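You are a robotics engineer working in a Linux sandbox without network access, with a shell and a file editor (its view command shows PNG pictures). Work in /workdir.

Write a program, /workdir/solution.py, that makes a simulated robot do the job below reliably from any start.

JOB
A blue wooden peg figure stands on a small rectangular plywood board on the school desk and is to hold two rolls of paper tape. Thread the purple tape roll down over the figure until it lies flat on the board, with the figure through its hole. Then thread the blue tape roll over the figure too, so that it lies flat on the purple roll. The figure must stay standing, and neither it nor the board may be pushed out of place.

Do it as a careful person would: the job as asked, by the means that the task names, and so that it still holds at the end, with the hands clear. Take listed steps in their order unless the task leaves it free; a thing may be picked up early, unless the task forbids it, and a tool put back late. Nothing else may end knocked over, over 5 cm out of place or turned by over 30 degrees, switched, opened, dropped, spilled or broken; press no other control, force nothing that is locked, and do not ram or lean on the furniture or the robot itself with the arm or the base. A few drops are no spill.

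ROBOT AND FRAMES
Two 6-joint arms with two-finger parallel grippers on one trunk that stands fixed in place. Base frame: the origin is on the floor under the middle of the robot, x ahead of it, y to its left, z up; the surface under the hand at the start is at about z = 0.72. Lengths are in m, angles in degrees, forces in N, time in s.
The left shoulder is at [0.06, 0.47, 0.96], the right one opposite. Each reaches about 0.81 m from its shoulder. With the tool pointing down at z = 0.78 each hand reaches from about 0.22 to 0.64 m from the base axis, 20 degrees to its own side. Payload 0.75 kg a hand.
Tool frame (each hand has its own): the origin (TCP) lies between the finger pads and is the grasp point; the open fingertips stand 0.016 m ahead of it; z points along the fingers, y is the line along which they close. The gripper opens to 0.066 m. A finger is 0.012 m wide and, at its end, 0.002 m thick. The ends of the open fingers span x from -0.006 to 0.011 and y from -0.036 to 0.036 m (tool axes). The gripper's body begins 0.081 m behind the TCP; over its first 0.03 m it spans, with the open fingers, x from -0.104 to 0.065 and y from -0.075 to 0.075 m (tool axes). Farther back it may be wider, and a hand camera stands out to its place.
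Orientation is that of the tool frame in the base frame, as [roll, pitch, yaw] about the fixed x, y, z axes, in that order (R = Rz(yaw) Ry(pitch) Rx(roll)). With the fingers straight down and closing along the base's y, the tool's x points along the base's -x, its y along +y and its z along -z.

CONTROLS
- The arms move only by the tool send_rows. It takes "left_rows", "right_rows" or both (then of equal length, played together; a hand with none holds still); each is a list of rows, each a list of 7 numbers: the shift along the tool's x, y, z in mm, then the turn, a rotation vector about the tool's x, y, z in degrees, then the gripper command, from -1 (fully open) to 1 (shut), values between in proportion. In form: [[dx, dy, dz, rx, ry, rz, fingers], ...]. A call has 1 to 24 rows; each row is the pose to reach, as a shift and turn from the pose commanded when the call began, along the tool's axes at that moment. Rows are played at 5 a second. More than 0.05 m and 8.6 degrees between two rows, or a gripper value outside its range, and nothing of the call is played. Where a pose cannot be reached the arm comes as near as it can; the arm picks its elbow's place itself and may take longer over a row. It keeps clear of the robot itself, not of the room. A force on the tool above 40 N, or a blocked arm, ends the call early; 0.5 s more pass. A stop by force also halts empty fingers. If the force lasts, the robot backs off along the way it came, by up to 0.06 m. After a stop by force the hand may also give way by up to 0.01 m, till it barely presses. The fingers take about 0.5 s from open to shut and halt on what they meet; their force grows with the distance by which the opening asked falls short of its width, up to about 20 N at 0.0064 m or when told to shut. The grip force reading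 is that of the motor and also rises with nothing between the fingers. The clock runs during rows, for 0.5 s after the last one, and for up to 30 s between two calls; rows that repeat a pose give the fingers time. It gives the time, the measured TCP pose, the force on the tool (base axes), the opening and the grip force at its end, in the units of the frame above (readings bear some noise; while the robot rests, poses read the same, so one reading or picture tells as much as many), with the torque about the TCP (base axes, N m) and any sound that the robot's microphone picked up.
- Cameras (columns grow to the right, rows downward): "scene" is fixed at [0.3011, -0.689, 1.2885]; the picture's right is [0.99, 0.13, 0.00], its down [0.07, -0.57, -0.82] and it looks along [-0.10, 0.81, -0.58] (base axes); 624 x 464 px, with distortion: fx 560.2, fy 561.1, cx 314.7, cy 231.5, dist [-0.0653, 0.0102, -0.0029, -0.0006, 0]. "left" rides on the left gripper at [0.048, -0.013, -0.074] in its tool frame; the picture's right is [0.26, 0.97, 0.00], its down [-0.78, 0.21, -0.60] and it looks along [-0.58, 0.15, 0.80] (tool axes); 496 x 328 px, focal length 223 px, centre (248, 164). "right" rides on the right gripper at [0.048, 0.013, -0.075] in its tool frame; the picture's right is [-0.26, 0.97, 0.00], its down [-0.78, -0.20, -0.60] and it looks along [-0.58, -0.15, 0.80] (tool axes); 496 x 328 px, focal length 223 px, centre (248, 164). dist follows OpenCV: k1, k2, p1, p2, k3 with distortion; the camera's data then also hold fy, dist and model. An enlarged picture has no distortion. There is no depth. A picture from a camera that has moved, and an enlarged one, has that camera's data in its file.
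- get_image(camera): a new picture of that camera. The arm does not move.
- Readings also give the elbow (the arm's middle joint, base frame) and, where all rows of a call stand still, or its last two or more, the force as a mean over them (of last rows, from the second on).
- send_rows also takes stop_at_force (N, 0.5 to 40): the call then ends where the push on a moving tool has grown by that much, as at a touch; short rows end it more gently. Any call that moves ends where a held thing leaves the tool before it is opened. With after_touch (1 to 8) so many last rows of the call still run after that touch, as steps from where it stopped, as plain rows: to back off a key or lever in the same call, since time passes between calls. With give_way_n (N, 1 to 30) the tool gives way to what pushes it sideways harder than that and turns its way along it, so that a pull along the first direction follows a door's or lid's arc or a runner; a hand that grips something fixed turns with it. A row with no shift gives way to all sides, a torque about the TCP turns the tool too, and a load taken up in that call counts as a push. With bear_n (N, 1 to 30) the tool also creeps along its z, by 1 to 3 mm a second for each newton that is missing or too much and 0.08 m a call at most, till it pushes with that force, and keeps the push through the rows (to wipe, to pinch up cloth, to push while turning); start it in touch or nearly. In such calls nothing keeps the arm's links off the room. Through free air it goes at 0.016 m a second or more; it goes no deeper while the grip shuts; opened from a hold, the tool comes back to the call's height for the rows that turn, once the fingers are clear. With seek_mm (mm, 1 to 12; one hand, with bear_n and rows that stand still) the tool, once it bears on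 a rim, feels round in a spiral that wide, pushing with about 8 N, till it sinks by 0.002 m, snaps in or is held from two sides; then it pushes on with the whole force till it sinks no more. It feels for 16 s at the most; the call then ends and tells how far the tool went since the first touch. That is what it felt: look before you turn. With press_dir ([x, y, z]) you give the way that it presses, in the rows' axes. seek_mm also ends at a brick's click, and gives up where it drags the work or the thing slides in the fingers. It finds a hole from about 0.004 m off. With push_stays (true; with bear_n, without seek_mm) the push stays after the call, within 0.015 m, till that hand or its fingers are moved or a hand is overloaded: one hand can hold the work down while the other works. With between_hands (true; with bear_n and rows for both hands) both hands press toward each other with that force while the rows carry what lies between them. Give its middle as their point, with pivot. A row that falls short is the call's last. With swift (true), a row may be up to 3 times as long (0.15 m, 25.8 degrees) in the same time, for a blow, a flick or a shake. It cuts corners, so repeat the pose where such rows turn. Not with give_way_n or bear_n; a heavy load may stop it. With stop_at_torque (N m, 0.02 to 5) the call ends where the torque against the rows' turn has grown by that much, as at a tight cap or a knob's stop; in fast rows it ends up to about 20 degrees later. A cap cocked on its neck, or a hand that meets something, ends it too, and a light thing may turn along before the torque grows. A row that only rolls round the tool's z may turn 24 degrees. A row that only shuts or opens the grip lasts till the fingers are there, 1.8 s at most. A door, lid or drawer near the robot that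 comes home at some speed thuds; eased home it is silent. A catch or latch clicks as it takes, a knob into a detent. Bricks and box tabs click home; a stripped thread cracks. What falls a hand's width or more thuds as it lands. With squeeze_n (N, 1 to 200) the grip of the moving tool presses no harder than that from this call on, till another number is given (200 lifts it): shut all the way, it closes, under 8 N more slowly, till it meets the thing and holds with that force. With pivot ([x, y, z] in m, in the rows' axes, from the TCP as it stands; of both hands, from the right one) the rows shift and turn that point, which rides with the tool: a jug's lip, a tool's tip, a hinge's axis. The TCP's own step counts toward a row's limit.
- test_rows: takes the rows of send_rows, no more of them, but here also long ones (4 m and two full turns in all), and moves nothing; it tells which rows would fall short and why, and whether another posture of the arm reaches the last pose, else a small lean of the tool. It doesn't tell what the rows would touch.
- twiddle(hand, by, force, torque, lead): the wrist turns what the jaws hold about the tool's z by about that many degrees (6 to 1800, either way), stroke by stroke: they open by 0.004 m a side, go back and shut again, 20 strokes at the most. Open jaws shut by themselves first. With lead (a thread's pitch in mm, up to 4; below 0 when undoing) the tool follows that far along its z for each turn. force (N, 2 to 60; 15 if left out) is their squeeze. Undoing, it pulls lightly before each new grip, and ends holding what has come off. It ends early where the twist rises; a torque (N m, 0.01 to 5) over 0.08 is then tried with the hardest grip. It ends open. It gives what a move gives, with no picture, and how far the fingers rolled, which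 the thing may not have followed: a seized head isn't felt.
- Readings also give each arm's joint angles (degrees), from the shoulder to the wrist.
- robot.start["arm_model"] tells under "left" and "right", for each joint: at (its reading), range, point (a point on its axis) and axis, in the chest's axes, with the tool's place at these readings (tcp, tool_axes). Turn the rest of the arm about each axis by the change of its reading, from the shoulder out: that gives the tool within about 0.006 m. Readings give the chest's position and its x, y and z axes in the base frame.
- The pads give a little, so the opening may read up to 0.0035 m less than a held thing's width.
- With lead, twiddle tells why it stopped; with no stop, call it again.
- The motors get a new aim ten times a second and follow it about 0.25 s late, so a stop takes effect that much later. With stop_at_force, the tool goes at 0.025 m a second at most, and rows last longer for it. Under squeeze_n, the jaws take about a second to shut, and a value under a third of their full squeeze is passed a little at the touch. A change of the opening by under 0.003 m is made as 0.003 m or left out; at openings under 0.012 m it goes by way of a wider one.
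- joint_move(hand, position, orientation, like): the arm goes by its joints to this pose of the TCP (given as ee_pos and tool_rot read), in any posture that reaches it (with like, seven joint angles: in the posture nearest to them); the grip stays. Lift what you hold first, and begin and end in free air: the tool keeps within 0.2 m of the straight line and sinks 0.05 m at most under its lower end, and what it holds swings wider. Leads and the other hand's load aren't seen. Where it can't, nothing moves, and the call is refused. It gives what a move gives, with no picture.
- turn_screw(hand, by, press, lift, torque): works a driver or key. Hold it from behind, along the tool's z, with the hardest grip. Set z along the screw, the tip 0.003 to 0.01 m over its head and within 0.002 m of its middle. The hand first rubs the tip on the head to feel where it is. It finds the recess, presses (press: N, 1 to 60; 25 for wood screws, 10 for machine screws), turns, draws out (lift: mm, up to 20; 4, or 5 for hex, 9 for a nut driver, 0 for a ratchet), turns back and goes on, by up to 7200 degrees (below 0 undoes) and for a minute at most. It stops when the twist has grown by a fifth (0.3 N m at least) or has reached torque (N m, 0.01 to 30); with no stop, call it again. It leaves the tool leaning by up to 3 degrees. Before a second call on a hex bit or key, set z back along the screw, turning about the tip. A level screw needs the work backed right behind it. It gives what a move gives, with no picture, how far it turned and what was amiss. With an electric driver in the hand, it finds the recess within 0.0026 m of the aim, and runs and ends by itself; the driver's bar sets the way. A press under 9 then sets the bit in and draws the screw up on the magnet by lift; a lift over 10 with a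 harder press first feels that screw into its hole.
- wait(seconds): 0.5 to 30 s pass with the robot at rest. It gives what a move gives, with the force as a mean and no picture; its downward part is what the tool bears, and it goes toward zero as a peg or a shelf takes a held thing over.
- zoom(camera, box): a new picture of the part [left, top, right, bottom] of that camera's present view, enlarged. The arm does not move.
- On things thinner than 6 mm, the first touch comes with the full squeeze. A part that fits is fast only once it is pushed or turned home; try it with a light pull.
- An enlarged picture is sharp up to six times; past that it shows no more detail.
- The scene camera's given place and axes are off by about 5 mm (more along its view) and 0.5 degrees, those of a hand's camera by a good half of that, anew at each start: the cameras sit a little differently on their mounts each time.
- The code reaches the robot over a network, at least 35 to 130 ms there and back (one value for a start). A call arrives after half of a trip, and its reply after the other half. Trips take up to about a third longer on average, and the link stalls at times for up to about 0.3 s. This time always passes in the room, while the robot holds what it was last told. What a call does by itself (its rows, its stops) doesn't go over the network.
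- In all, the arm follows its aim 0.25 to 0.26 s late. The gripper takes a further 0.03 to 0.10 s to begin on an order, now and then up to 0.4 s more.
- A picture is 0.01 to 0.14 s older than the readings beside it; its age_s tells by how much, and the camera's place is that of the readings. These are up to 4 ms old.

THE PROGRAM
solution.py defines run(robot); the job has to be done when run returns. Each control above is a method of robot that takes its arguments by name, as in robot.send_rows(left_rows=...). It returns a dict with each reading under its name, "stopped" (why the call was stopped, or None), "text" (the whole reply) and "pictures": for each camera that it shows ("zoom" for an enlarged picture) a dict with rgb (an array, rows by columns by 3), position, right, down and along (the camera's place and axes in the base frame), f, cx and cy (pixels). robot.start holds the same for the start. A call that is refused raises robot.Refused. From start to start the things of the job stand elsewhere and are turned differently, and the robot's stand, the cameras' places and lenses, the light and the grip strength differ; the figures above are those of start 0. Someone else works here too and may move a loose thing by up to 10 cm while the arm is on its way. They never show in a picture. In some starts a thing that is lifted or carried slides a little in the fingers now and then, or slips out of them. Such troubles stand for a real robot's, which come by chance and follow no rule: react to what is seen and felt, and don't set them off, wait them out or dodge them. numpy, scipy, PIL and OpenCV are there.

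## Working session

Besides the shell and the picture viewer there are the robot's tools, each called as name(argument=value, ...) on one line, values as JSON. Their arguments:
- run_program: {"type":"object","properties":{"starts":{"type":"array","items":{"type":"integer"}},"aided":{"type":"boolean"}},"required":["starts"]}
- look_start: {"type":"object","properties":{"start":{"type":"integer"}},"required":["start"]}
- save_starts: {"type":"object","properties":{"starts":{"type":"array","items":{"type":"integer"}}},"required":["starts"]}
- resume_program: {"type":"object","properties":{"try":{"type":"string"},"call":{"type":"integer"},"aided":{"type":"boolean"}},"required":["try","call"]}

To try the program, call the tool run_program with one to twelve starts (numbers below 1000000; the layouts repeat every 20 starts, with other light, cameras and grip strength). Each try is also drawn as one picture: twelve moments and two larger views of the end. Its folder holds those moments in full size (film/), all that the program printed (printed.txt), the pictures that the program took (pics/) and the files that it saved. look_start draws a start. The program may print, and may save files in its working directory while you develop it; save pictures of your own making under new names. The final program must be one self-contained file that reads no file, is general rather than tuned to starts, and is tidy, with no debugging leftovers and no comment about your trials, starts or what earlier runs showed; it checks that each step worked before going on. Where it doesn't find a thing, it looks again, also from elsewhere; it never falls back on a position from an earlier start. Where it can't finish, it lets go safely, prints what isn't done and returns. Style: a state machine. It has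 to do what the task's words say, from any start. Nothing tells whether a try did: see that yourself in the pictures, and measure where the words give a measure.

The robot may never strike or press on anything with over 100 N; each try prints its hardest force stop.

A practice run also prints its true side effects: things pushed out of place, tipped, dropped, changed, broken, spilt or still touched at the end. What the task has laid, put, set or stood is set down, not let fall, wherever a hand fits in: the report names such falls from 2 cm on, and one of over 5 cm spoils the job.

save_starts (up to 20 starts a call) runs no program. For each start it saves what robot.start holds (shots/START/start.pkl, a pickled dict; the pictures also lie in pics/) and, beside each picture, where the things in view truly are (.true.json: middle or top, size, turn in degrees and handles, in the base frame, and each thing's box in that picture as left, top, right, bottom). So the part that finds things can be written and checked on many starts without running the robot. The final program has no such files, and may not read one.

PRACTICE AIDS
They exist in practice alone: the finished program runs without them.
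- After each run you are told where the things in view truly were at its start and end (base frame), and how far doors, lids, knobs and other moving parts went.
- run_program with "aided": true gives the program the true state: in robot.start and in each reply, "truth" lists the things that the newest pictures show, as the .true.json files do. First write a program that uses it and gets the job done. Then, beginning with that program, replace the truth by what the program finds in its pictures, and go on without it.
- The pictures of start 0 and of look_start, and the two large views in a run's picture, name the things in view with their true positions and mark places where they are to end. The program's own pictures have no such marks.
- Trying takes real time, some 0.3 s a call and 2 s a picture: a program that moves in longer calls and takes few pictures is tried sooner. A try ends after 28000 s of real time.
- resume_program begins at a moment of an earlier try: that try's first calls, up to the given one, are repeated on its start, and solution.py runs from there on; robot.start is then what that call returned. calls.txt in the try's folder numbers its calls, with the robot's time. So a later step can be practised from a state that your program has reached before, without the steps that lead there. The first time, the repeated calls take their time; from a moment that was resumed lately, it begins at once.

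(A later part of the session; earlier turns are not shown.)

run_program(starts=[0,1,4], aided=true)

```text
start 0: the program ran to its end; ended at 101 s after 69 calls; force stops 0; side effects: none; picture: runs/007_start0/film.png
truly, at the start (base frame, m): paper tape roll middle [0.29, -0.221, 0.727], turned -46.0 degrees; plywood plaque middle [0.41, -0.11, 0.724], turned -90.0 degrees; paper tape roll middle [0.308, 0.081, 0.727], turned -22.0 degrees; wooden peg figure middle [0.41, -0.11, 0.758], turned -90.0 degrees; twine reel middle [0.492, -0.315, 0.736], turned -86.0 degrees; button middle [0.531, -0.247, 0.722], turned -72.0 degrees; button middle [0.534, -0.216, 0.722], turned -99.0 degrees; button middle [0.532, -0.18, 0.722], turned -96.0 degrees; button middle [0.566, -0.247, 0.722], turned -90.0 degrees; button middle [0.568, -0.214, 0.722], turned -93.0 degrees; button middle [0.568, -0.183, 0.722], turned -76.0 degrees; twine reel middle [0.593, -0.302, 0.736], turned -65.0 degrees; pink paper middle [0.43, -0.48, 0.732], its own corners [[0.288, -0.382, 0.732], [0.292, -0.582, 0.732], [0.572, -0.578, 0.732], [0.568, -0.378, 0.732]], 100% lying open; pink folder middle [0.425, -0.48, 0.726], turned -88.0 degrees; crumpled foil middle [0.654, -0.193, 0.734], turned -87.0 degrees; bead tray middle [0.65, -0.1, 0.728], turned -90.0 degrees
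truly, at the end (base frame, m): paper tape roll middle [0.41, -0.11, 0.735], turned -20.0 degrees; plywood plaque middle [0.41, -0.11, 0.724], turned -90.0 degrees; paper tape roll middle [0.41, -0.109, 0.75], turned -13.0 degrees; stapler arm middle [0.464, 0.456, 0.835], turned to -0.0 degrees (shut 0.0, open 16.0); stapler middle [0.465, 0.458, 0.803], turned -112.0 degrees; plywood star middle [0.387, 0.456, 0.726], turned -68.0 degrees; clear box middle [0.45, 0.458, 0.754], turned -90.0 degrees; pink paper middle [0.43, -0.48, 0.732], its own corners [[0.288, -0.382, 0.732], [0.292, -0.582, 0.732], [0.572, -0.578, 0.732], [0.568, -0.378, 0.732]], 100% lying open; pink folder middle [0.425, -0.48, 0.726], turned -88.0 degrees; clear bead case lid middle [0.558, 0.338, 0.803], turned to -0.0 degrees (shut 0.0, open 105.0); clear box middle [0.495, 0.338, 0.754], turned -90.0 degrees; twine reel middle [0.492, -0.315, 0.736], turned -86.0 degrees; clear bead case middle [0.56, 0.338, 0.761], turned -90.0 degrees; wooden bead middle [0.547, 0.338, 0.735], turned -70.0 degrees; wooden bead middle [0.575, 0.363, 0.735], turned -101.0 degrees; wooden bead middle [0.575, 0.336, 0.735], turned -68.0 degrees
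truly, parts that move: stapler arm turns from 0 (shut) to 16 (open) degrees: -0 at the start, -0 to -0 on the way, -0 at the end; clear bead case lid turns from 0 (shut) to 105 (open) degrees: -0 at the start, -0 to -0 on the way, -0 at the end
0.5  0.7] ERR [-0.4  0.5  0.1] true tilt 1 fig [0.41, -0.11, 0.758] 0
      move 52 r [ -6.2   4.7 -20.3] err [-0.1 -0.6 -0.1] [-0.0 -0.0 -0.1] str 0.441 F 6 gap 45.6
   thread 53 [-0.3 -0.5 86.1] room 61.1 tilt [-1.1  0.5] hold 4.7 up [ 0.9  0.7] figoff [-0.4  0.5] ERR [-0.3  0.9  0.1] true tilt 0 fig [0.41, -0.11, 0.758] 0
      move 54 r [ -0.1   0.5 -20.4] err [-0.4 -0.3  0.5] [-0.0 -0.0 -0.1] str 0.440 F 6 gap 45.6
   thread 55 [-0.9 -0.3 66.0] room 41.1 tilt [-0.9  0.5] hold 4.2 up [ 0.8  0.7] figoff [-0.3  0.4] ERR [-0.1  0.4  0.0] true tilt 0 fig [0.41, -0.11, 0.758] 0
      move 56 r [  0.6   0.3 -12.0] err [-0.6 -0.7  0.2] [-0.1  0.2 -0.2] str 0.441 F 10 gap 45.6
   thread 57 [-1.3 -0.5 54.4] room 29.5 tilt [-0.7  0.5] hold 4.5 up [ 0.9  0.7] figoff [ 0.0 -0.0] ERR [-0.6  0.2  0.4] true tilt 0 fig [0.41, -0.11, 0.758] 0
      move 58 r [  1.1   0.5 -12.0] err [-0.8 -0.5 -0.5] [ 0.0  0.4 -0.1] str 0.441 F 13 gap 45.6
   thread 59 [-0.7 -0.5 42.0] room 17.2 tilt [-0.3  0.5] hold 4.6 up [ 0.8  0.6] figoff [-0.1  0.1] ERR [-0.7 -0.5  1.0] true tilt 0 fig [0.41, -0.11, 0.758] 0
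      move 60 r [  0.4   0.5 -12.0] err [ 1.4  0.3  1.4] [-0.0 -0.1  0.2] str 0.441 F 7 gap 45.6
   thread 61 [  1.3   0.0  31.4] room 6.5 tilt [-0.8  0.4] hold 4.3 up [ 0.7  0.5] figoff [-0.2  0.3] ERR [-0.1  0.1  0.4] true tilt 0 fig [0.41, -0.11, 0.758] 0
      move 62 r [-1.4 -0.0 -6.5] err [ 0.6  0.1  0.3] [-0.0 -0.4  0.4] str 0.441 F 6 gap 45.6
   thread 63 [ 0.9 -0.0 24.9] room -0.1 tilt [-1.3  0.3] hold 4.5 up [ 0.8  0.7] figoff [-0.2  0.4] ERR [-0.5 -0.0 -0.1] true tilt 1 fig [0.41, -0.11, 0.758] 0
RELEASE blue right
      move 65 r [ 1.3 -0.1 70.0] err [ 0.3 -0.2 -0.5] [-0.1  0.2  0.1] str 0.441 F 9 gap 65.8
INSPECT blue right
      move 66 r [  0.0   0.0  11.7] err [ 0.4  0.1 -0.8] [-0.0 -0.1  0.0] str 0.442 F 9 gap 65.8
      move 67 r [-50.3  -0.2  -4.2] err [ 0.8  0.2  0.6] [ 0.0 -0.6  0.0] str 0.420 F 18 gap 65.8
   shows blue True 0.92 89 1.0 [ 0.4 -0.2  0.4] 0.8
   shows purple False 0.81 38 0.72 [ 0.0 -0.0 -0.1] 0.1
   shows blue False 0.98 110 0.75 [-0.2  0.2  0.5] 0.3
   parts {('plywood', False): array([ 0.0,  0.0,  0.0]), ('blue', True): array([-0.6,  0.8,  0.0]), ('purple', False): array([-0.8,  0.7,  7.5]), ('blue', False): array([  0.2,   0.5,  22.5])}
PARK blue right
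      move 69 r [-110.9 -235.6  159.4] err [-2.1  1.2  4.0] [ 0.9 -0.7  0.7] str 0.259 F 9 gap 65.8
Done: both rolls lie flat around the standing figure.
calls 69 time 100.5 cpu 9 Fmax 25

start 1: the program ran to its end; ended at 144 s after 94 calls; force stops 0; side effects: none; picture: runs/007_start1/film.png
truly, at the start (base frame, m): paper tape roll middle [0.467, -0.232, 0.727], turned -71.0 degrees; plywood plaque middle [0.51, -0.06, 0.724], turned -90.0 degrees; paper tape roll middle [0.419, 0.163, 0.727], turned 173.0 degrees; wooden peg figure middle [0.51, -0.06, 0.758], turned -90.0 degrees; plywood offcut middle [0.608, 0.159, 0.729], turned -115.0 degrees; plywood offcut middle [0.631, 0.181, 0.735], turned -39.0 degrees; plywood offcut middle [0.62, 0.172, 0.723], turned -70.0 degrees; twine reel middle [0.592, -0.265, 0.736], turned -86.0 degrees
truly, at the end (base frame, m): paper tape roll middle [0.509, -0.06, 0.735], turned -70.0 degrees; plywood plaque middle [0.51, -0.06, 0.724], turned -90.0 degrees; paper tape roll middle [0.511, -0.059, 0.75], turned 157.0 degrees; stapler arm middle [0.564, 0.506, 0.835], turned to -0.0 degrees (shut 0.0, open 16.0); pink paper middle [0.53, -0.43, 0.732], its own corners [[0.388, -0.333, 0.732], [0.392, -0.532, 0.732], [0.672, -0.528, 0.732], [0.668, -0.328, 0.732]], 100% lying open; plywood star middle [0.488, 0.506, 0.726], turned -68.0 degrees; pink folder middle [0.525, -0.43, 0.726], turned -88.0 degrees; stapler middle [0.565, 0.508, 0.803], turned -112.0 degrees; clear box middle [0.55, 0.508, 0.754], turned -90.0 degrees; clear box middle [0.595, 0.388, 0.754], turned -90.0 degrees; clear bead case lid middle [0.658, 0.388, 0.803], turned to -0.0 degrees (shut 0.0, open 105.0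); twine reel middle [0.592, -0.265, 0.736], turned -86.0 degrees; wooden bead middle [0.62, 0.41, 0.735], turned -66.0 degrees; wooden bead middle [0.62, 0.389, 0.735], turned -102.0 degrees; wooden bead middle [0.623, 0.366, 0.735], turned -77.0 degrees; wooden bead middle [0.646, 0.412, 0.735], turned -111.0 degrees
truly, parts that move: stapler arm turns from 0 (shut) to 16 (open) degrees: -0 at the start, -0 to -0 on the way, -0 at the end; clear bead case lid turns from 0 (shut) to 105 (open) degrees: -0 at the start, -0 to -0 on the way, -0 at the end
6.8  12.3  93.6] room 68.0 tilt [-2.4  1.4] hold -1.3 up [ 1.6 -0.9] figoff [ 0.4  0.1] ERR [-0.4 -0.0  0.6] true tilt 2 fig [0.51, -0.059, 0.758] 0
      move 78 r [ -6.1 -12.6  -8.3] err [-0.1  0.6  0.6] [-0.1 -0.1  0.2] str 0.550 F 23 gap 43.1
   thread 79 [-0.0  0.8 85.7] room 61.2 tilt [-0.1  0.0] hold -1.4 up [ 1.5 -0.9] figoff [ 0.3  0.1] ERR [-0.7  0.1  0.7] true tilt 1 fig [0.51, -0.059, 0.758] 0
      move 80 r [ -0.1  -0.2 -20.0] err [ 1.1 -0.3  0.7] [-0.2  0.0  0.1] str 0.550 F 6 gap 43.1
   thread 81 [  0.4   0.6  66.2] room 41.7 tilt [ 0.1  0.1] hold -1.5 up [ 1.6 -0.9] figoff [ 0.4 -0.1] ERR [-1.0  0.6  0.2] true tilt 1 fig [0.51, -0.059, 0.758] 0
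      move 82 r [ -0.6  -0.3 -12.0] err [-0.0  0.6 -0.3] [ 0.1  0.0 -0.3] str 0.550 F 7 gap 43.1
   thread 83 [-0.5  0.7 53.8] room 29.2 tilt [ 0.2 -0.3] hold -1.8 up [ 1.7 -0.9] figoff [ 0.6 -0.4] ERR [-0.5  0.7  0.8] true tilt 1 fig [0.51, -0.059, 0.758] 0
      move 84 r [  0.4  -0.3 -12.0] err [ 1.5 -0.4  1.2] [ 0.0 -0.3  0.0] str 0.551 F 9 gap 43.1
   thread 85 [  1.5   0.4  43.2] room 18.6 tilt [-0.0 -0.1] hold -1.6 up [ 1.6 -0.9] figoff [ 0.7 -0.4] ERR [-1.3  0.2  0.2] true tilt 1 fig [0.51, -0.059, 0.758] 0
      move 86 r [ -1.5  -0.0 -12.0] err [-0.0 -0.4 -0.1] [ 0.0 -0.3 -0.1] str 0.551 F 7 gap 43.1
   thread 87 [  0.8   0.1  30.9] room 6.4 tilt [ 0.1 -0.2] hold -1.8 up [ 1.4 -1.0] figoff [ 0.5 -0.0] ERR [-0.6  0.0  0.9] true tilt 1 fig [0.51, -0.059, 0.758] 0
      move 88 r [-0.7  0.1 -6.4] err [ 1.2 -0.1  1.2] [ 0.0 -0.3 -0.1] str 0.550 F 8 gap 43.1
   thread 89 [ 1.5 -0.0 25.7] room 1.1 tilt [ 0.2 -0.1] hold -1.5 up [ 1.4 -1.0] figoff [ 0.4  0.1] ERR [ 0.1 -0.1  0.7] true tilt 1 fig [0.51, -0.059, 0.758] 0
RELEASE blue right
      move 91 r [ 0.4 -2.1 70.0] err [-0.1 -0.4 -2.4] [-0.2  0.5 -0.3] str 0.551 F 10 gap 66.0
INSPECT blue right
      move 92 r [-67.1   3.7   0.3] err [ 0.6 -1.4  3.0] [ 0.1 -0.3  0.2] str 0.482 F 23 gap 66.0
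   shows blue True 0.94 92 1.0 [-0.3 -0.1  0.8] 1.0
   shows purple False 0.72 41 0.82 [ 0.2 -0.2 -0.4] 0.3
   shows blue False 0.97 114 0.85 [ 0.1 -0.2  0.0] 1.1
   parts {('plywood', False): array([ 0.0,  0.0,  0.0]), ('blue', True): array([ 0.2,  0.3,  0.0]), ('purple', False): array([-0.4,  1.2,  7.5]), ('blue', False): array([  0.6,   0.2,  22.5])}
PARK blue right
      move 94 r [-203.9 -251.7  157.0] err [-1.8 -0.7  2.4] [ 0.3 -1.3 -0.2] str 0.259 F 12 gap 66.0
Done: both rolls lie flat around the standing figure.
calls 94 time 144.2 cpu 8 Fmax 29

start 4: the program ran to its end; ended at 92 s after 65 calls; force stops 0; side effects: none; picture: runs/007_start4/film.png
truly, at the start (base frame, m): paper tape roll middle [0.394, -0.268, 0.727], turned 55.0 degrees; plywood plaque middle [0.46, -0.11, 0.724], turned -90.0 degrees; paper tape roll middle [0.395, 0.067, 0.727], turned -103.0 degrees; wooden peg figure middle [0.46, -0.11, 0.758], turned -90.0 degrees; twine reel middle [0.542, -0.315, 0.736], turned -86.0 degrees; pink paper middle [0.48, -0.48, 0.732], its own corners [[0.338, -0.382, 0.732], [0.342, -0.582, 0.732], [0.622, -0.578, 0.732], [0.618, -0.378, 0.732]], 100% lying open; plywood offcut middle [0.558, 0.109, 0.729], turned -115.0 degrees; pink folder middle [0.475, -0.48, 0.726], turned -88.0 degrees; plywood offcut middle [0.581, 0.131, 0.735], turned -39.0 degrees; plywood offcut middle [0.57, 0.122, 0.723], turned -70.0 degrees; button middle [0.581, -0.247, 0.722], turned -72.0 degrees; drawing paper middle [0.595, 0.168, 0.72], its own corners [[0.447, 0.273, 0.721], [0.446, 0.063, 0.721], [0.743, 0.063, 0.72], [0.743, 0.273, 0.72]], 100% lying open; twine reel middle [0.643, -0.302, 0.736], turned -65.0 degrees; button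 middle [0.584, -0.216, 0.722], turned -99.0 degrees; button middle [0.616, -0.247, 0.722], turned -90.0 degrees; button middle [0.582, -0.18, 0.722], turned -96.0 degrees
truly, at the end (base frame, m): paper tape roll middle [0.459, -0.111, 0.735], turned 66.0 degrees; plywood plaque middle [0.46, -0.11, 0.724], turned -90.0 degrees; paper tape roll middle [0.46, -0.11, 0.75], turned -112.0 degrees; stapler middle [0.515, 0.458, 0.803], turned -112.0 degrees; plywood star middle [0.437, 0.456, 0.726], turned -68.0 degrees; clear box middle [0.5, 0.458, 0.754], turned -90.0 degrees; pink paper middle [0.48, -0.48, 0.732], its own corners [[0.338, -0.382, 0.732], [0.342, -0.582, 0.732], [0.622, -0.578, 0.732], [0.618, -0.378, 0.732]], 100% lying open; pink folder middle [0.475, -0.48, 0.726], turned -88.0 degrees; clear box middle [0.545, 0.338, 0.754], turned -90.0 degrees; clear bead case lid middle [0.608, 0.338, 0.803], turned to -0.0 degrees (shut 0.0, open 105.0); twine reel middle [0.542, -0.315, 0.736], turned -86.0 degrees; clear bead case middle [0.61, 0.338, 0.761], turned -90.0 degrees; wooden peg figure middle [0.46, -0.11, 0.758], turned -90.0 degrees; button middle [0.581, -0.247, 0.722], turned -72.0 degrees; button middle [0.584, -0.216, 0.722], turned -99.0 degrees; twine reel middle [0.643, -0.302, 0.736], turned -65.0 degrees
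truly, parts that move: clear bead case lid turns from 0 (shut) to 105 (open) degrees: -0 at the start, -0 to -0 on the way, -0 at the end; stapler arm turns from 0 (shut) to 16 (open) degrees: -0 at the start, -0 to -0 on the way, -0 at the end
 ERR [ 1.5 -0.3 -0.5] true tilt 6 fig [0.46, -0.11, 0.758] 0
      move 48 r [ -7.2 -19.2 -19.8] err [ 0.2  1.8  0.1] [ 0.4 -0.1 -0.1] str 0.479 F 20 gap 43.2
   thread 49 [-1.7  1.7 85.3] room 60.7 tilt [ 0.4 -0.1] hold -1.2 up [ 3.7  0.9] figoff [ 0.2  0.3] ERR [ 0.4  1.1  0.3] true tilt 1 fig [0.46, -0.11, 0.758] 0
      move 50 r [  0.6  -1.0 -19.7] err [-1.2 -1.0 -1.1] [-0.1  0.3  0.1] str 0.480 F 5 gap 43.2
   thread 51 [-2.7 -0.1 64.9] room 39.8 tilt [ 1.2  0.6] hold -0.6 up [ 3.7  0.9] figoff [ 0.2  0.3] ERR [ 0.1  0.0  0.9] true tilt 1 fig [0.46, -0.11, 0.758] 0
      move 52 r [  1.9   0.5 -12.1] err [ 0.2  0.4  0.3] [ 0.1 -0.0 -0.2] str 0.480 F 7 gap 43.2
   thread 53 [-1.8  0.3 53.3] room 28.3 tilt [ 1.3  0.1] hold -0.4 up [ 3.7  0.9] figoff [ 1.0 -0.5] ERR [-1.8  0.3  0.3] true tilt 1 fig [0.46, -0.11, 0.758] 0
      move 54 r [  1.1   0.1 -12.1] err [ 0.8 -0.5  0.9] [ 0.1 -0.0 -0.3] str 0.482 F 15 gap 43.2
   thread 55 [ 0.2 -0.1 42.0] room 17.0 tilt [ 1.3  0.1] hold -0.5 up [ 3.6  0.9] figoff [ 1.0 -0.5] ERR [-1.2 -0.2  0.0] true tilt 1 fig [0.46, -0.11, 0.758] 0
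      move 56 r [ -0.9   0.5 -11.9] err [ 1.0 -0.3  1.4] [-0.0 -0.2  0.0] str 0.482 F 8 gap 43.2
   thread 57 [  1.0   0.0  31.6] room 6.5 tilt [ 1.4  0.2] hold -0.5 up [ 3.5  0.9] figoff [ 0.4  0.1] ERR [-0.4 -0.1  0.6] true tilt 1 fig [0.46, -0.11, 0.758] 0
      move 58 r [-1.3  0.2 -6.4] err [ 0.1  0.2  0.2] [-0.0 -0.2  0.1] str 0.481 F 8 gap 43.2
   thread 59 [  0.3   0.1  25.0] room -0.1 tilt [ 1.4  0.1] hold -0.8 up [ 3.6  0.9] figoff [ 0.3  0.3] ERR [ 0.3  0.1  0.0] true tilt 1 fig [0.46, -0.11, 0.758] 0
RELEASE blue right
      move 61 r [ 4.0 -2.0 69.9] err [-1.2  1.6 -1.2] [-0.1  0.2  0.3] str 0.485 F 10 gap 66.0
INSPECT blue right
      move 62 r [  0.0   0.0  11.6] err [ 0.5 -0.2 -0.4] [-0.0 -0.0 -0.3] str 0.484 F 9 gap 66.0
      move 63 r [-52.4   1.3  -4.6] err [-0.2 -0.0  1.7] [ 0.3 -0.4 -0.2] str 0.452 F 19 gap 66.0
   shows blue True 0.87 86 1.0 [-0.3  0.0  1.5] 1.3
   shows purple False 0.88 36 0.68 [ 0.1 -0.1 -0.3] 0.3
   shows blue False 0.93 106 0.75 [ 0.5 -0.7 -1.2] 0.4
   parts {('plywood', False): array([ 0.0,  0.0,  0.0]), ('blue', True): array([ 0.2,  0.5,  0.0]), ('purple', False): array([-0.5,  0.5,  7.5]), ('blue', False): array([  0.6,   0.4,  22.5])}
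PARK blue right
      move 65 r [-155.6 -218.7  158.3] err [-1.0  1.5  4.8] [ 0.6 -1.3  0.0] str 0.259 F 8 gap 66.0
Done: both rolls lie flat around the standing figure.
calls 65 time 91.9 cpu 7 Fmax 29
```

View /workdir/runs/007_start1/film.png

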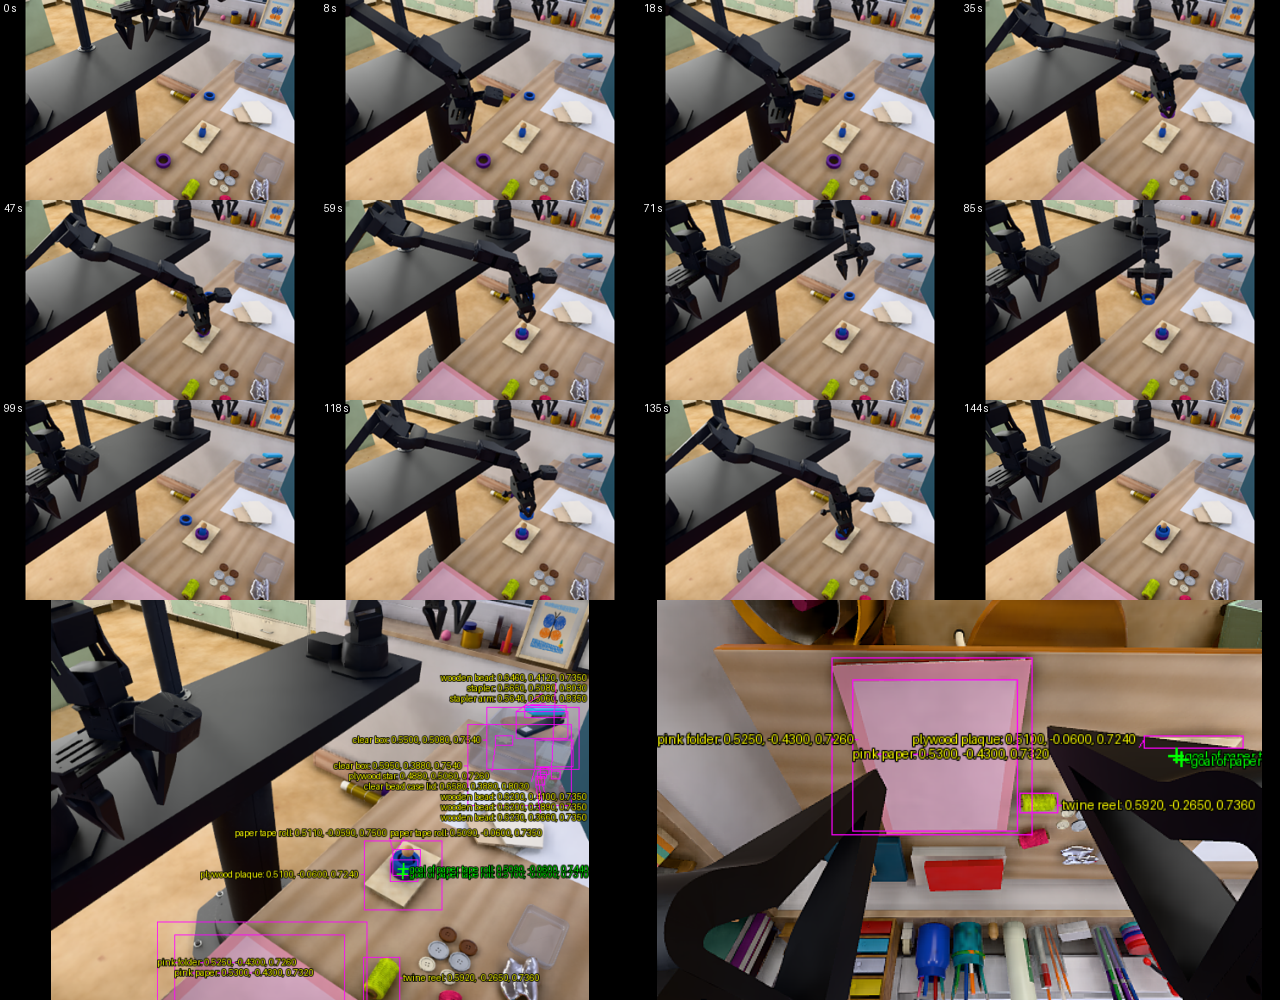

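```bash
cd /workdir && grep -v "^      move" runs/007_start1/printed.txt | cut -c1-210 | head -60; grep -v "^      move\|thread" runs/007_start4/printed.txt | cut -c1-210
```

```text
SURVEY purple right
CHOOSE_HAND purple right
APPROACH purple right
   costs 0/20:0.35 15/20:0.37 -15/20:0.31 30/20:0.41 -30/20:0.28 45/20:0.50 -45/20:0.32 60/20:0.55 -60/20:0.45 75/20:0.58 -75/20:0.55 90/20:0.61 -90/20:0.61
GRASP purple right
APPROACH purple right
CHOOSE_HAND purple right
APPROACH purple right
   costs 0/20:0.26 15/20:0.36 -15/20:0.33 30/20:0.51 -30/20:0.42 45/20:0.64 -45/20:0.43 60/20:0.69 -60/20:2.15 75/34:0.75 -75/34:2.85 90/38:2.15 -90/38:3.70
GRASP purple right
   grasp 0.045 miss [  0.2   1.5  45.3] axis [ 0.3 -1.6] z 0.5 shift [ 4.1  0.3 -2.4]
   grasp 0.018 miss [-1.2  2.5 18.2] axis [ 0.3 -1.4] z 0.6 shift [ 4.1  0.3 -2.4]
   grasp 0.0 miss [-1.4  1.4 -0.2] axis [ 0.4 -1.4] z 0.7 shift [ 4.1  0.3 -2.4]
AIM purple right
   shows blue True 0.7 86 0.76 [-0.2  0.4  0.4] 0.3
THREAD purple right
   thread 23 [   9.7    9.1  104.1] room 92.3 tilt [-0.4  1.8] hold 5.4 up [ 1.1 -1.3] figoff [-0.0  0.1] ERR [ 0.2  0.1  1.1] true tilt 2 fig [0.51, -0.06, 0.758] 0
   thread 25 [  0.7   0.6  83.8] room 72.5 tilt [-0.5  2.5] hold 5.0 up [ 1.1 -1.3] figoff [ 0.1 -0.0] ERR [-0.0 -0.1  0.8] true tilt 2 fig [0.51, -0.06, 0.758] 0
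   thread 27 [-1.0  2.1 65.5] room 54.6 tilt [-0.2 -0.2] hold 5.0 up [ 1.3 -1.1] figoff [ 0.2 -0.1] ERR [-0.9  0.7  0.5] true tilt 1 fig [0.51, -0.06, 0.758] 0
   thread 29 [-0.9 -0.2 53.1] room 42.4 tilt [-0.2 -0.0] hold 4.9 up [ 1.6 -1.0] figoff [ 0.2 -0.0] ERR [-0.9 -0.2  0.1] true tilt 1 fig [0.51, -0.06, 0.758] 0
   thread 31 [-0.4  0.7 40.3] room 30.0 tilt [ 0.0  0.3] hold 4.7 up [ 1.4 -1.1] figoff [ 0.2  0.0] ERR [-1.1 -0.1  0.3] true tilt 1 fig [0.51, -0.06, 0.758] 0
   thread 33 [  1.2   1.4  29.7] room 19.0 tilt [-0.2  0.0] hold 4.9 up [ 1.2 -1.2] figoff [ 0.1  0.1] ERR [-0.2 -0.1  0.7] true tilt 0 fig [0.51, -0.06, 0.758] 0
   thread 35 [ 1.6 -1.0 20.1] room 9.7 tilt [-0.8  0.3] hold 4.7 up [ 1.5 -1.1] figoff [ 0.1  0.3] ERR [ 0.1  0.3  0.1] true tilt 0 fig [0.51, -0.059, 0.758] 0
   thread 37 [  0.2   0.2  15.2] room 4.4 tilt [-0.1  0.3] hold 5.3 up [ 1.6 -1.1] figoff [ 0.0  0.4] ERR [ 0.2  0.2  0.2] true tilt 1 fig [0.51, -0.059, 0.758] 0
   thread 39 [-0.4  0.1  9.2] room -1.5 tilt [-0.1  0.4] hold 5.1 up [ 1.6 -1.1] figoff [-0.1  0.5] ERR [-0.4  0.1  0.2] true tilt 1 fig [0.51, -0.059, 0.758] 0
RELEASE purple right
INSPECT purple right
   shows blue True 0.9 108 0.81 [-0.3  0.5  0.6] 0.2
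   shows purple False 0.94 142 0.86 [ 0.1 -0.1  0.1] 1.0
   parts {('plywood', False): array([ 0.0,  0.0,  0.0]), ('blue', True): array([ 0.4,  0.0,  0.0]), ('purple', False): array([-0.4,  1.2,  7.5])}
CHOOSE_HAND blue right
APPROACH blue left
   costs 0/16:0.25 15/16:0.25 -15/16:0.37 30/16:0.31 -30/16:0.47 45/16:0.39 -45/16:0.57 60/16:0.42 -60/16:0.60 75/16:0.47 -75/16:0.59 90/16:0.55 -90/16:0.55
GRASP blue left
   grasp 0.045 miss [ 1.1 -2.7 45.3] axis [ 0.4  0.4] z 0.0 shift [-0.9 -1.8  2.0]
   grasp 0.018 miss [-1.5 -0.8 18.0] axis [ 0.5  0.3] z -0.2 shift [-0.9 -1.8  2.0]
   grasp 0.0 miss [-0.6 -0.4  0.9] axis [ 0.6  0.3] z -0.2 shift [-0.9 -1.8  2.0]
SET_ASIDE blue left
CHOOSE_HAND blue left
APPROACH blue right
   costs 0/20:0.46 15/20:0.89 -15/20:0.29 30/20:1.44 -30/20:0.40 45/20:2.07 -45/20:0.45 60/20:3.29 -60/20:0.44 75/30:3.50 -75/30:0.60 90/38:5.18 -90/38:2.11
GRASP blue right
   grasp 0.045 miss [-0.2  2.4 45.9] axis [ 0.7 -1.3] z -0.5 shift [ 3.9  0.1 -2.4]
   grasp 0.018 miss [-0.6  1.9 18.6] axis [ 0.7 -1.1] z -0.4 shift [ 3.9  0.1 -2.4]
   grasp 0.0 miss [-0.2 -0.0  0.2] axis [ 0.7 -1.1] z -0.4 shift [ 3.9  0.1 -2.4]
AIM blue right
   shows blue True 0.83 87 0.83 [ 0.1  0.1  1.0] 0.5
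THREAD blue right
   thread 77 [  6.8  12.3  93.6] room 68.0 tilt [-2.4  1.4] hold -1.3 up [ 1.6 -0.9] figoff [ 0.4  0.1] ERR [-0.4 -0.0  0.6] true tilt 2 fig [0.51, -0.059, 0.758] 0
   thread 79 [-0.0  0.8 85.7] room 61.2 tilt [-0.1  0.0] hold -1.4 up [ 1.5 -0.9] figoff [ 0.3  0.1] ERR [-0.7  0.1  0.7] true tilt 1 fig [0.51, -0.059, 0.758] 0
   thread 81 [  0.4   0.6  66.2] room 41.7 tilt [ 0.1  0.1] hold -1.5 up [ 1.6 -0.9] figoff [ 0.4 -0.1] ERR [-1.0  0.6  0.2] true tilt 1 fig [0.51, -0.059, 0.758] 0
   thread 83 [-0.5  0.7 53.8] room 29.2 tilt [ 0.2 -0.3] hold -1.8 up [ 1.7 -0.9] figoff [ 0.6 -0.4] ERR [-0.5  0.7  0.8] true tilt 1 fig [0.51, -0.059, 0.758] 0
   thread 85 [  1.5   0.4  43.2] room 18.6 tilt [-0.0 -0.1] hold -1.6 up [ 1.6 -0.9] figoff [ 0.7 -0.4] ERR [-1.3  0.2  0.2] true tilt 1 fig [0.51, -0.059, 0.758] 0
   thread 87 [  0.8   0.1  30.9] room 6.4 tilt [ 0.1 -0.2] hold -1.8 up [ 1.4 -1.0] figoff [ 0.5 -0.0] ERR [-0.6  0.0  0.9] true tilt 1 fig [0.51, -0.059, 0.758] 0
   thread 89 [ 1.5 -0.0 25.7] room 1.1 tilt [ 0.2 -0.1] hold -1.5 up [ 1.4 -1.0] figoff [ 0.4  0.1] ERR [ 0.1 -0.1  0.7] true tilt 1 fig [0.51, -0.059, 0.758] 0
RELEASE blue right
INSPECT blue right
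   shows blue True 0.94 92 1.0 [-0.3 -0.1  0.8] 1.0
   shows purple False 0.72 41 0.82 [ 0.2 -0.2 -0.4] 0.3
   shows blue False 0.97 114 0.85 [ 0.1 -0.2  0.0] 1.1
SURVEY purple right
CHOOSE_HAND purple right
APPROACH purple right
   costs 0/10:0.16 15/10:0.26 -15/10:0.15 30/10:0.36 -30/10:0.19 45/10:0.46 -45/10:0.26 60/10:0.53 -60/10:0.31 75/10:0.53 -75/10:0.40 90/10:0.47 -90/10:0.47
GRASP purple right
   grasp 0.045 miss [ 0.8 -1.7 42.3] axis [ 3.4  0.8] z -3.2 shift [ 0.6  0.0  2.1]
   grasp 0.018 miss [-1.8 -2.3 17.4] axis [ 3.3  0.9] z -2.8 shift [ 0.6  0.0  2.1]
   grasp 0.0 miss [ 1.0  0.5  0.0] axis [ 3.4  1.1] z -2.4 shift [ 0.6  0.0  2.1]
AIM purple right
   shows blue True 0.65 72 0.77 [ 0.2  0.0 -0.1] 0.2
THREAD purple right
RELEASE purple right
INSPECT purple right
   shows blue True 0.86 103 0.84 [-0.5  0.5  1.6] 0.7
   shows purple False 0.89 135 0.83 [ 0.2 -0.4 -0.8] 0.3
   parts {('plywood', False): array([ 0.0,  0.0,  0.0]), ('blue', True): array([ 0.3,  0.3,  0.0]), ('purple', False): array([-0.5,  0.6,  7.5])}
CHOOSE_HAND blue right
APPROACH blue right
   costs 0/22:0.38 15/24:0.49 -15/24:0.45 30/26:0.62 -30/26:0.50 45/34:0.79 -45/34:0.55 60/38:0.91 -60/38:0.63 75/38:4.24 -75/38:4.08 90/38:7.57 -90/38:7.57
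GRASP blue right
   grasp 0.045 miss [ 6.7 -1.9 39.5] axis [ 2.9  1.7] z -5.5 shift [ 0.8  0.0  2.0]
   grasp 0.018 miss [-0.2 -1.5 15.5] axis [ 3.0  1.9] z -5.2 shift [ 0.8  0.0  2.0]
   grasp 0.0 miss [-0.9 -0.6 -0.4] axis [ 3.0  1.9] z -5.0 shift [ 0.8  0.0  2.0]
AIM blue right
   shows blue True 0.87 88 0.98 [ 0.2 -0.6  0.4] 1.0
THREAD blue right
RELEASE blue right
INSPECT blue right
   shows blue True 0.87 86 1.0 [-0.3  0.0  1.5] 1.3
   shows purple False 0.88 36 0.68 [ 0.1 -0.1 -0.3] 0.3
   shows blue False 0.93 106 0.75 [ 0.5 -0.7 -1.2] 0.4
   parts {('plywood', False): array([ 0.0,  0.0,  0.0]), ('blue', True): array([ 0.2,  0.5,  0.0]), ('purple', False): array([-0.5,  0.5,  7.5]), ('blue', False): array([  0.6,   0.4,  22.5])}
PARK blue right
Done: both rolls lie flat around the standing figure.
calls 65 time 91.9 cpu 7 Fmax 29
```

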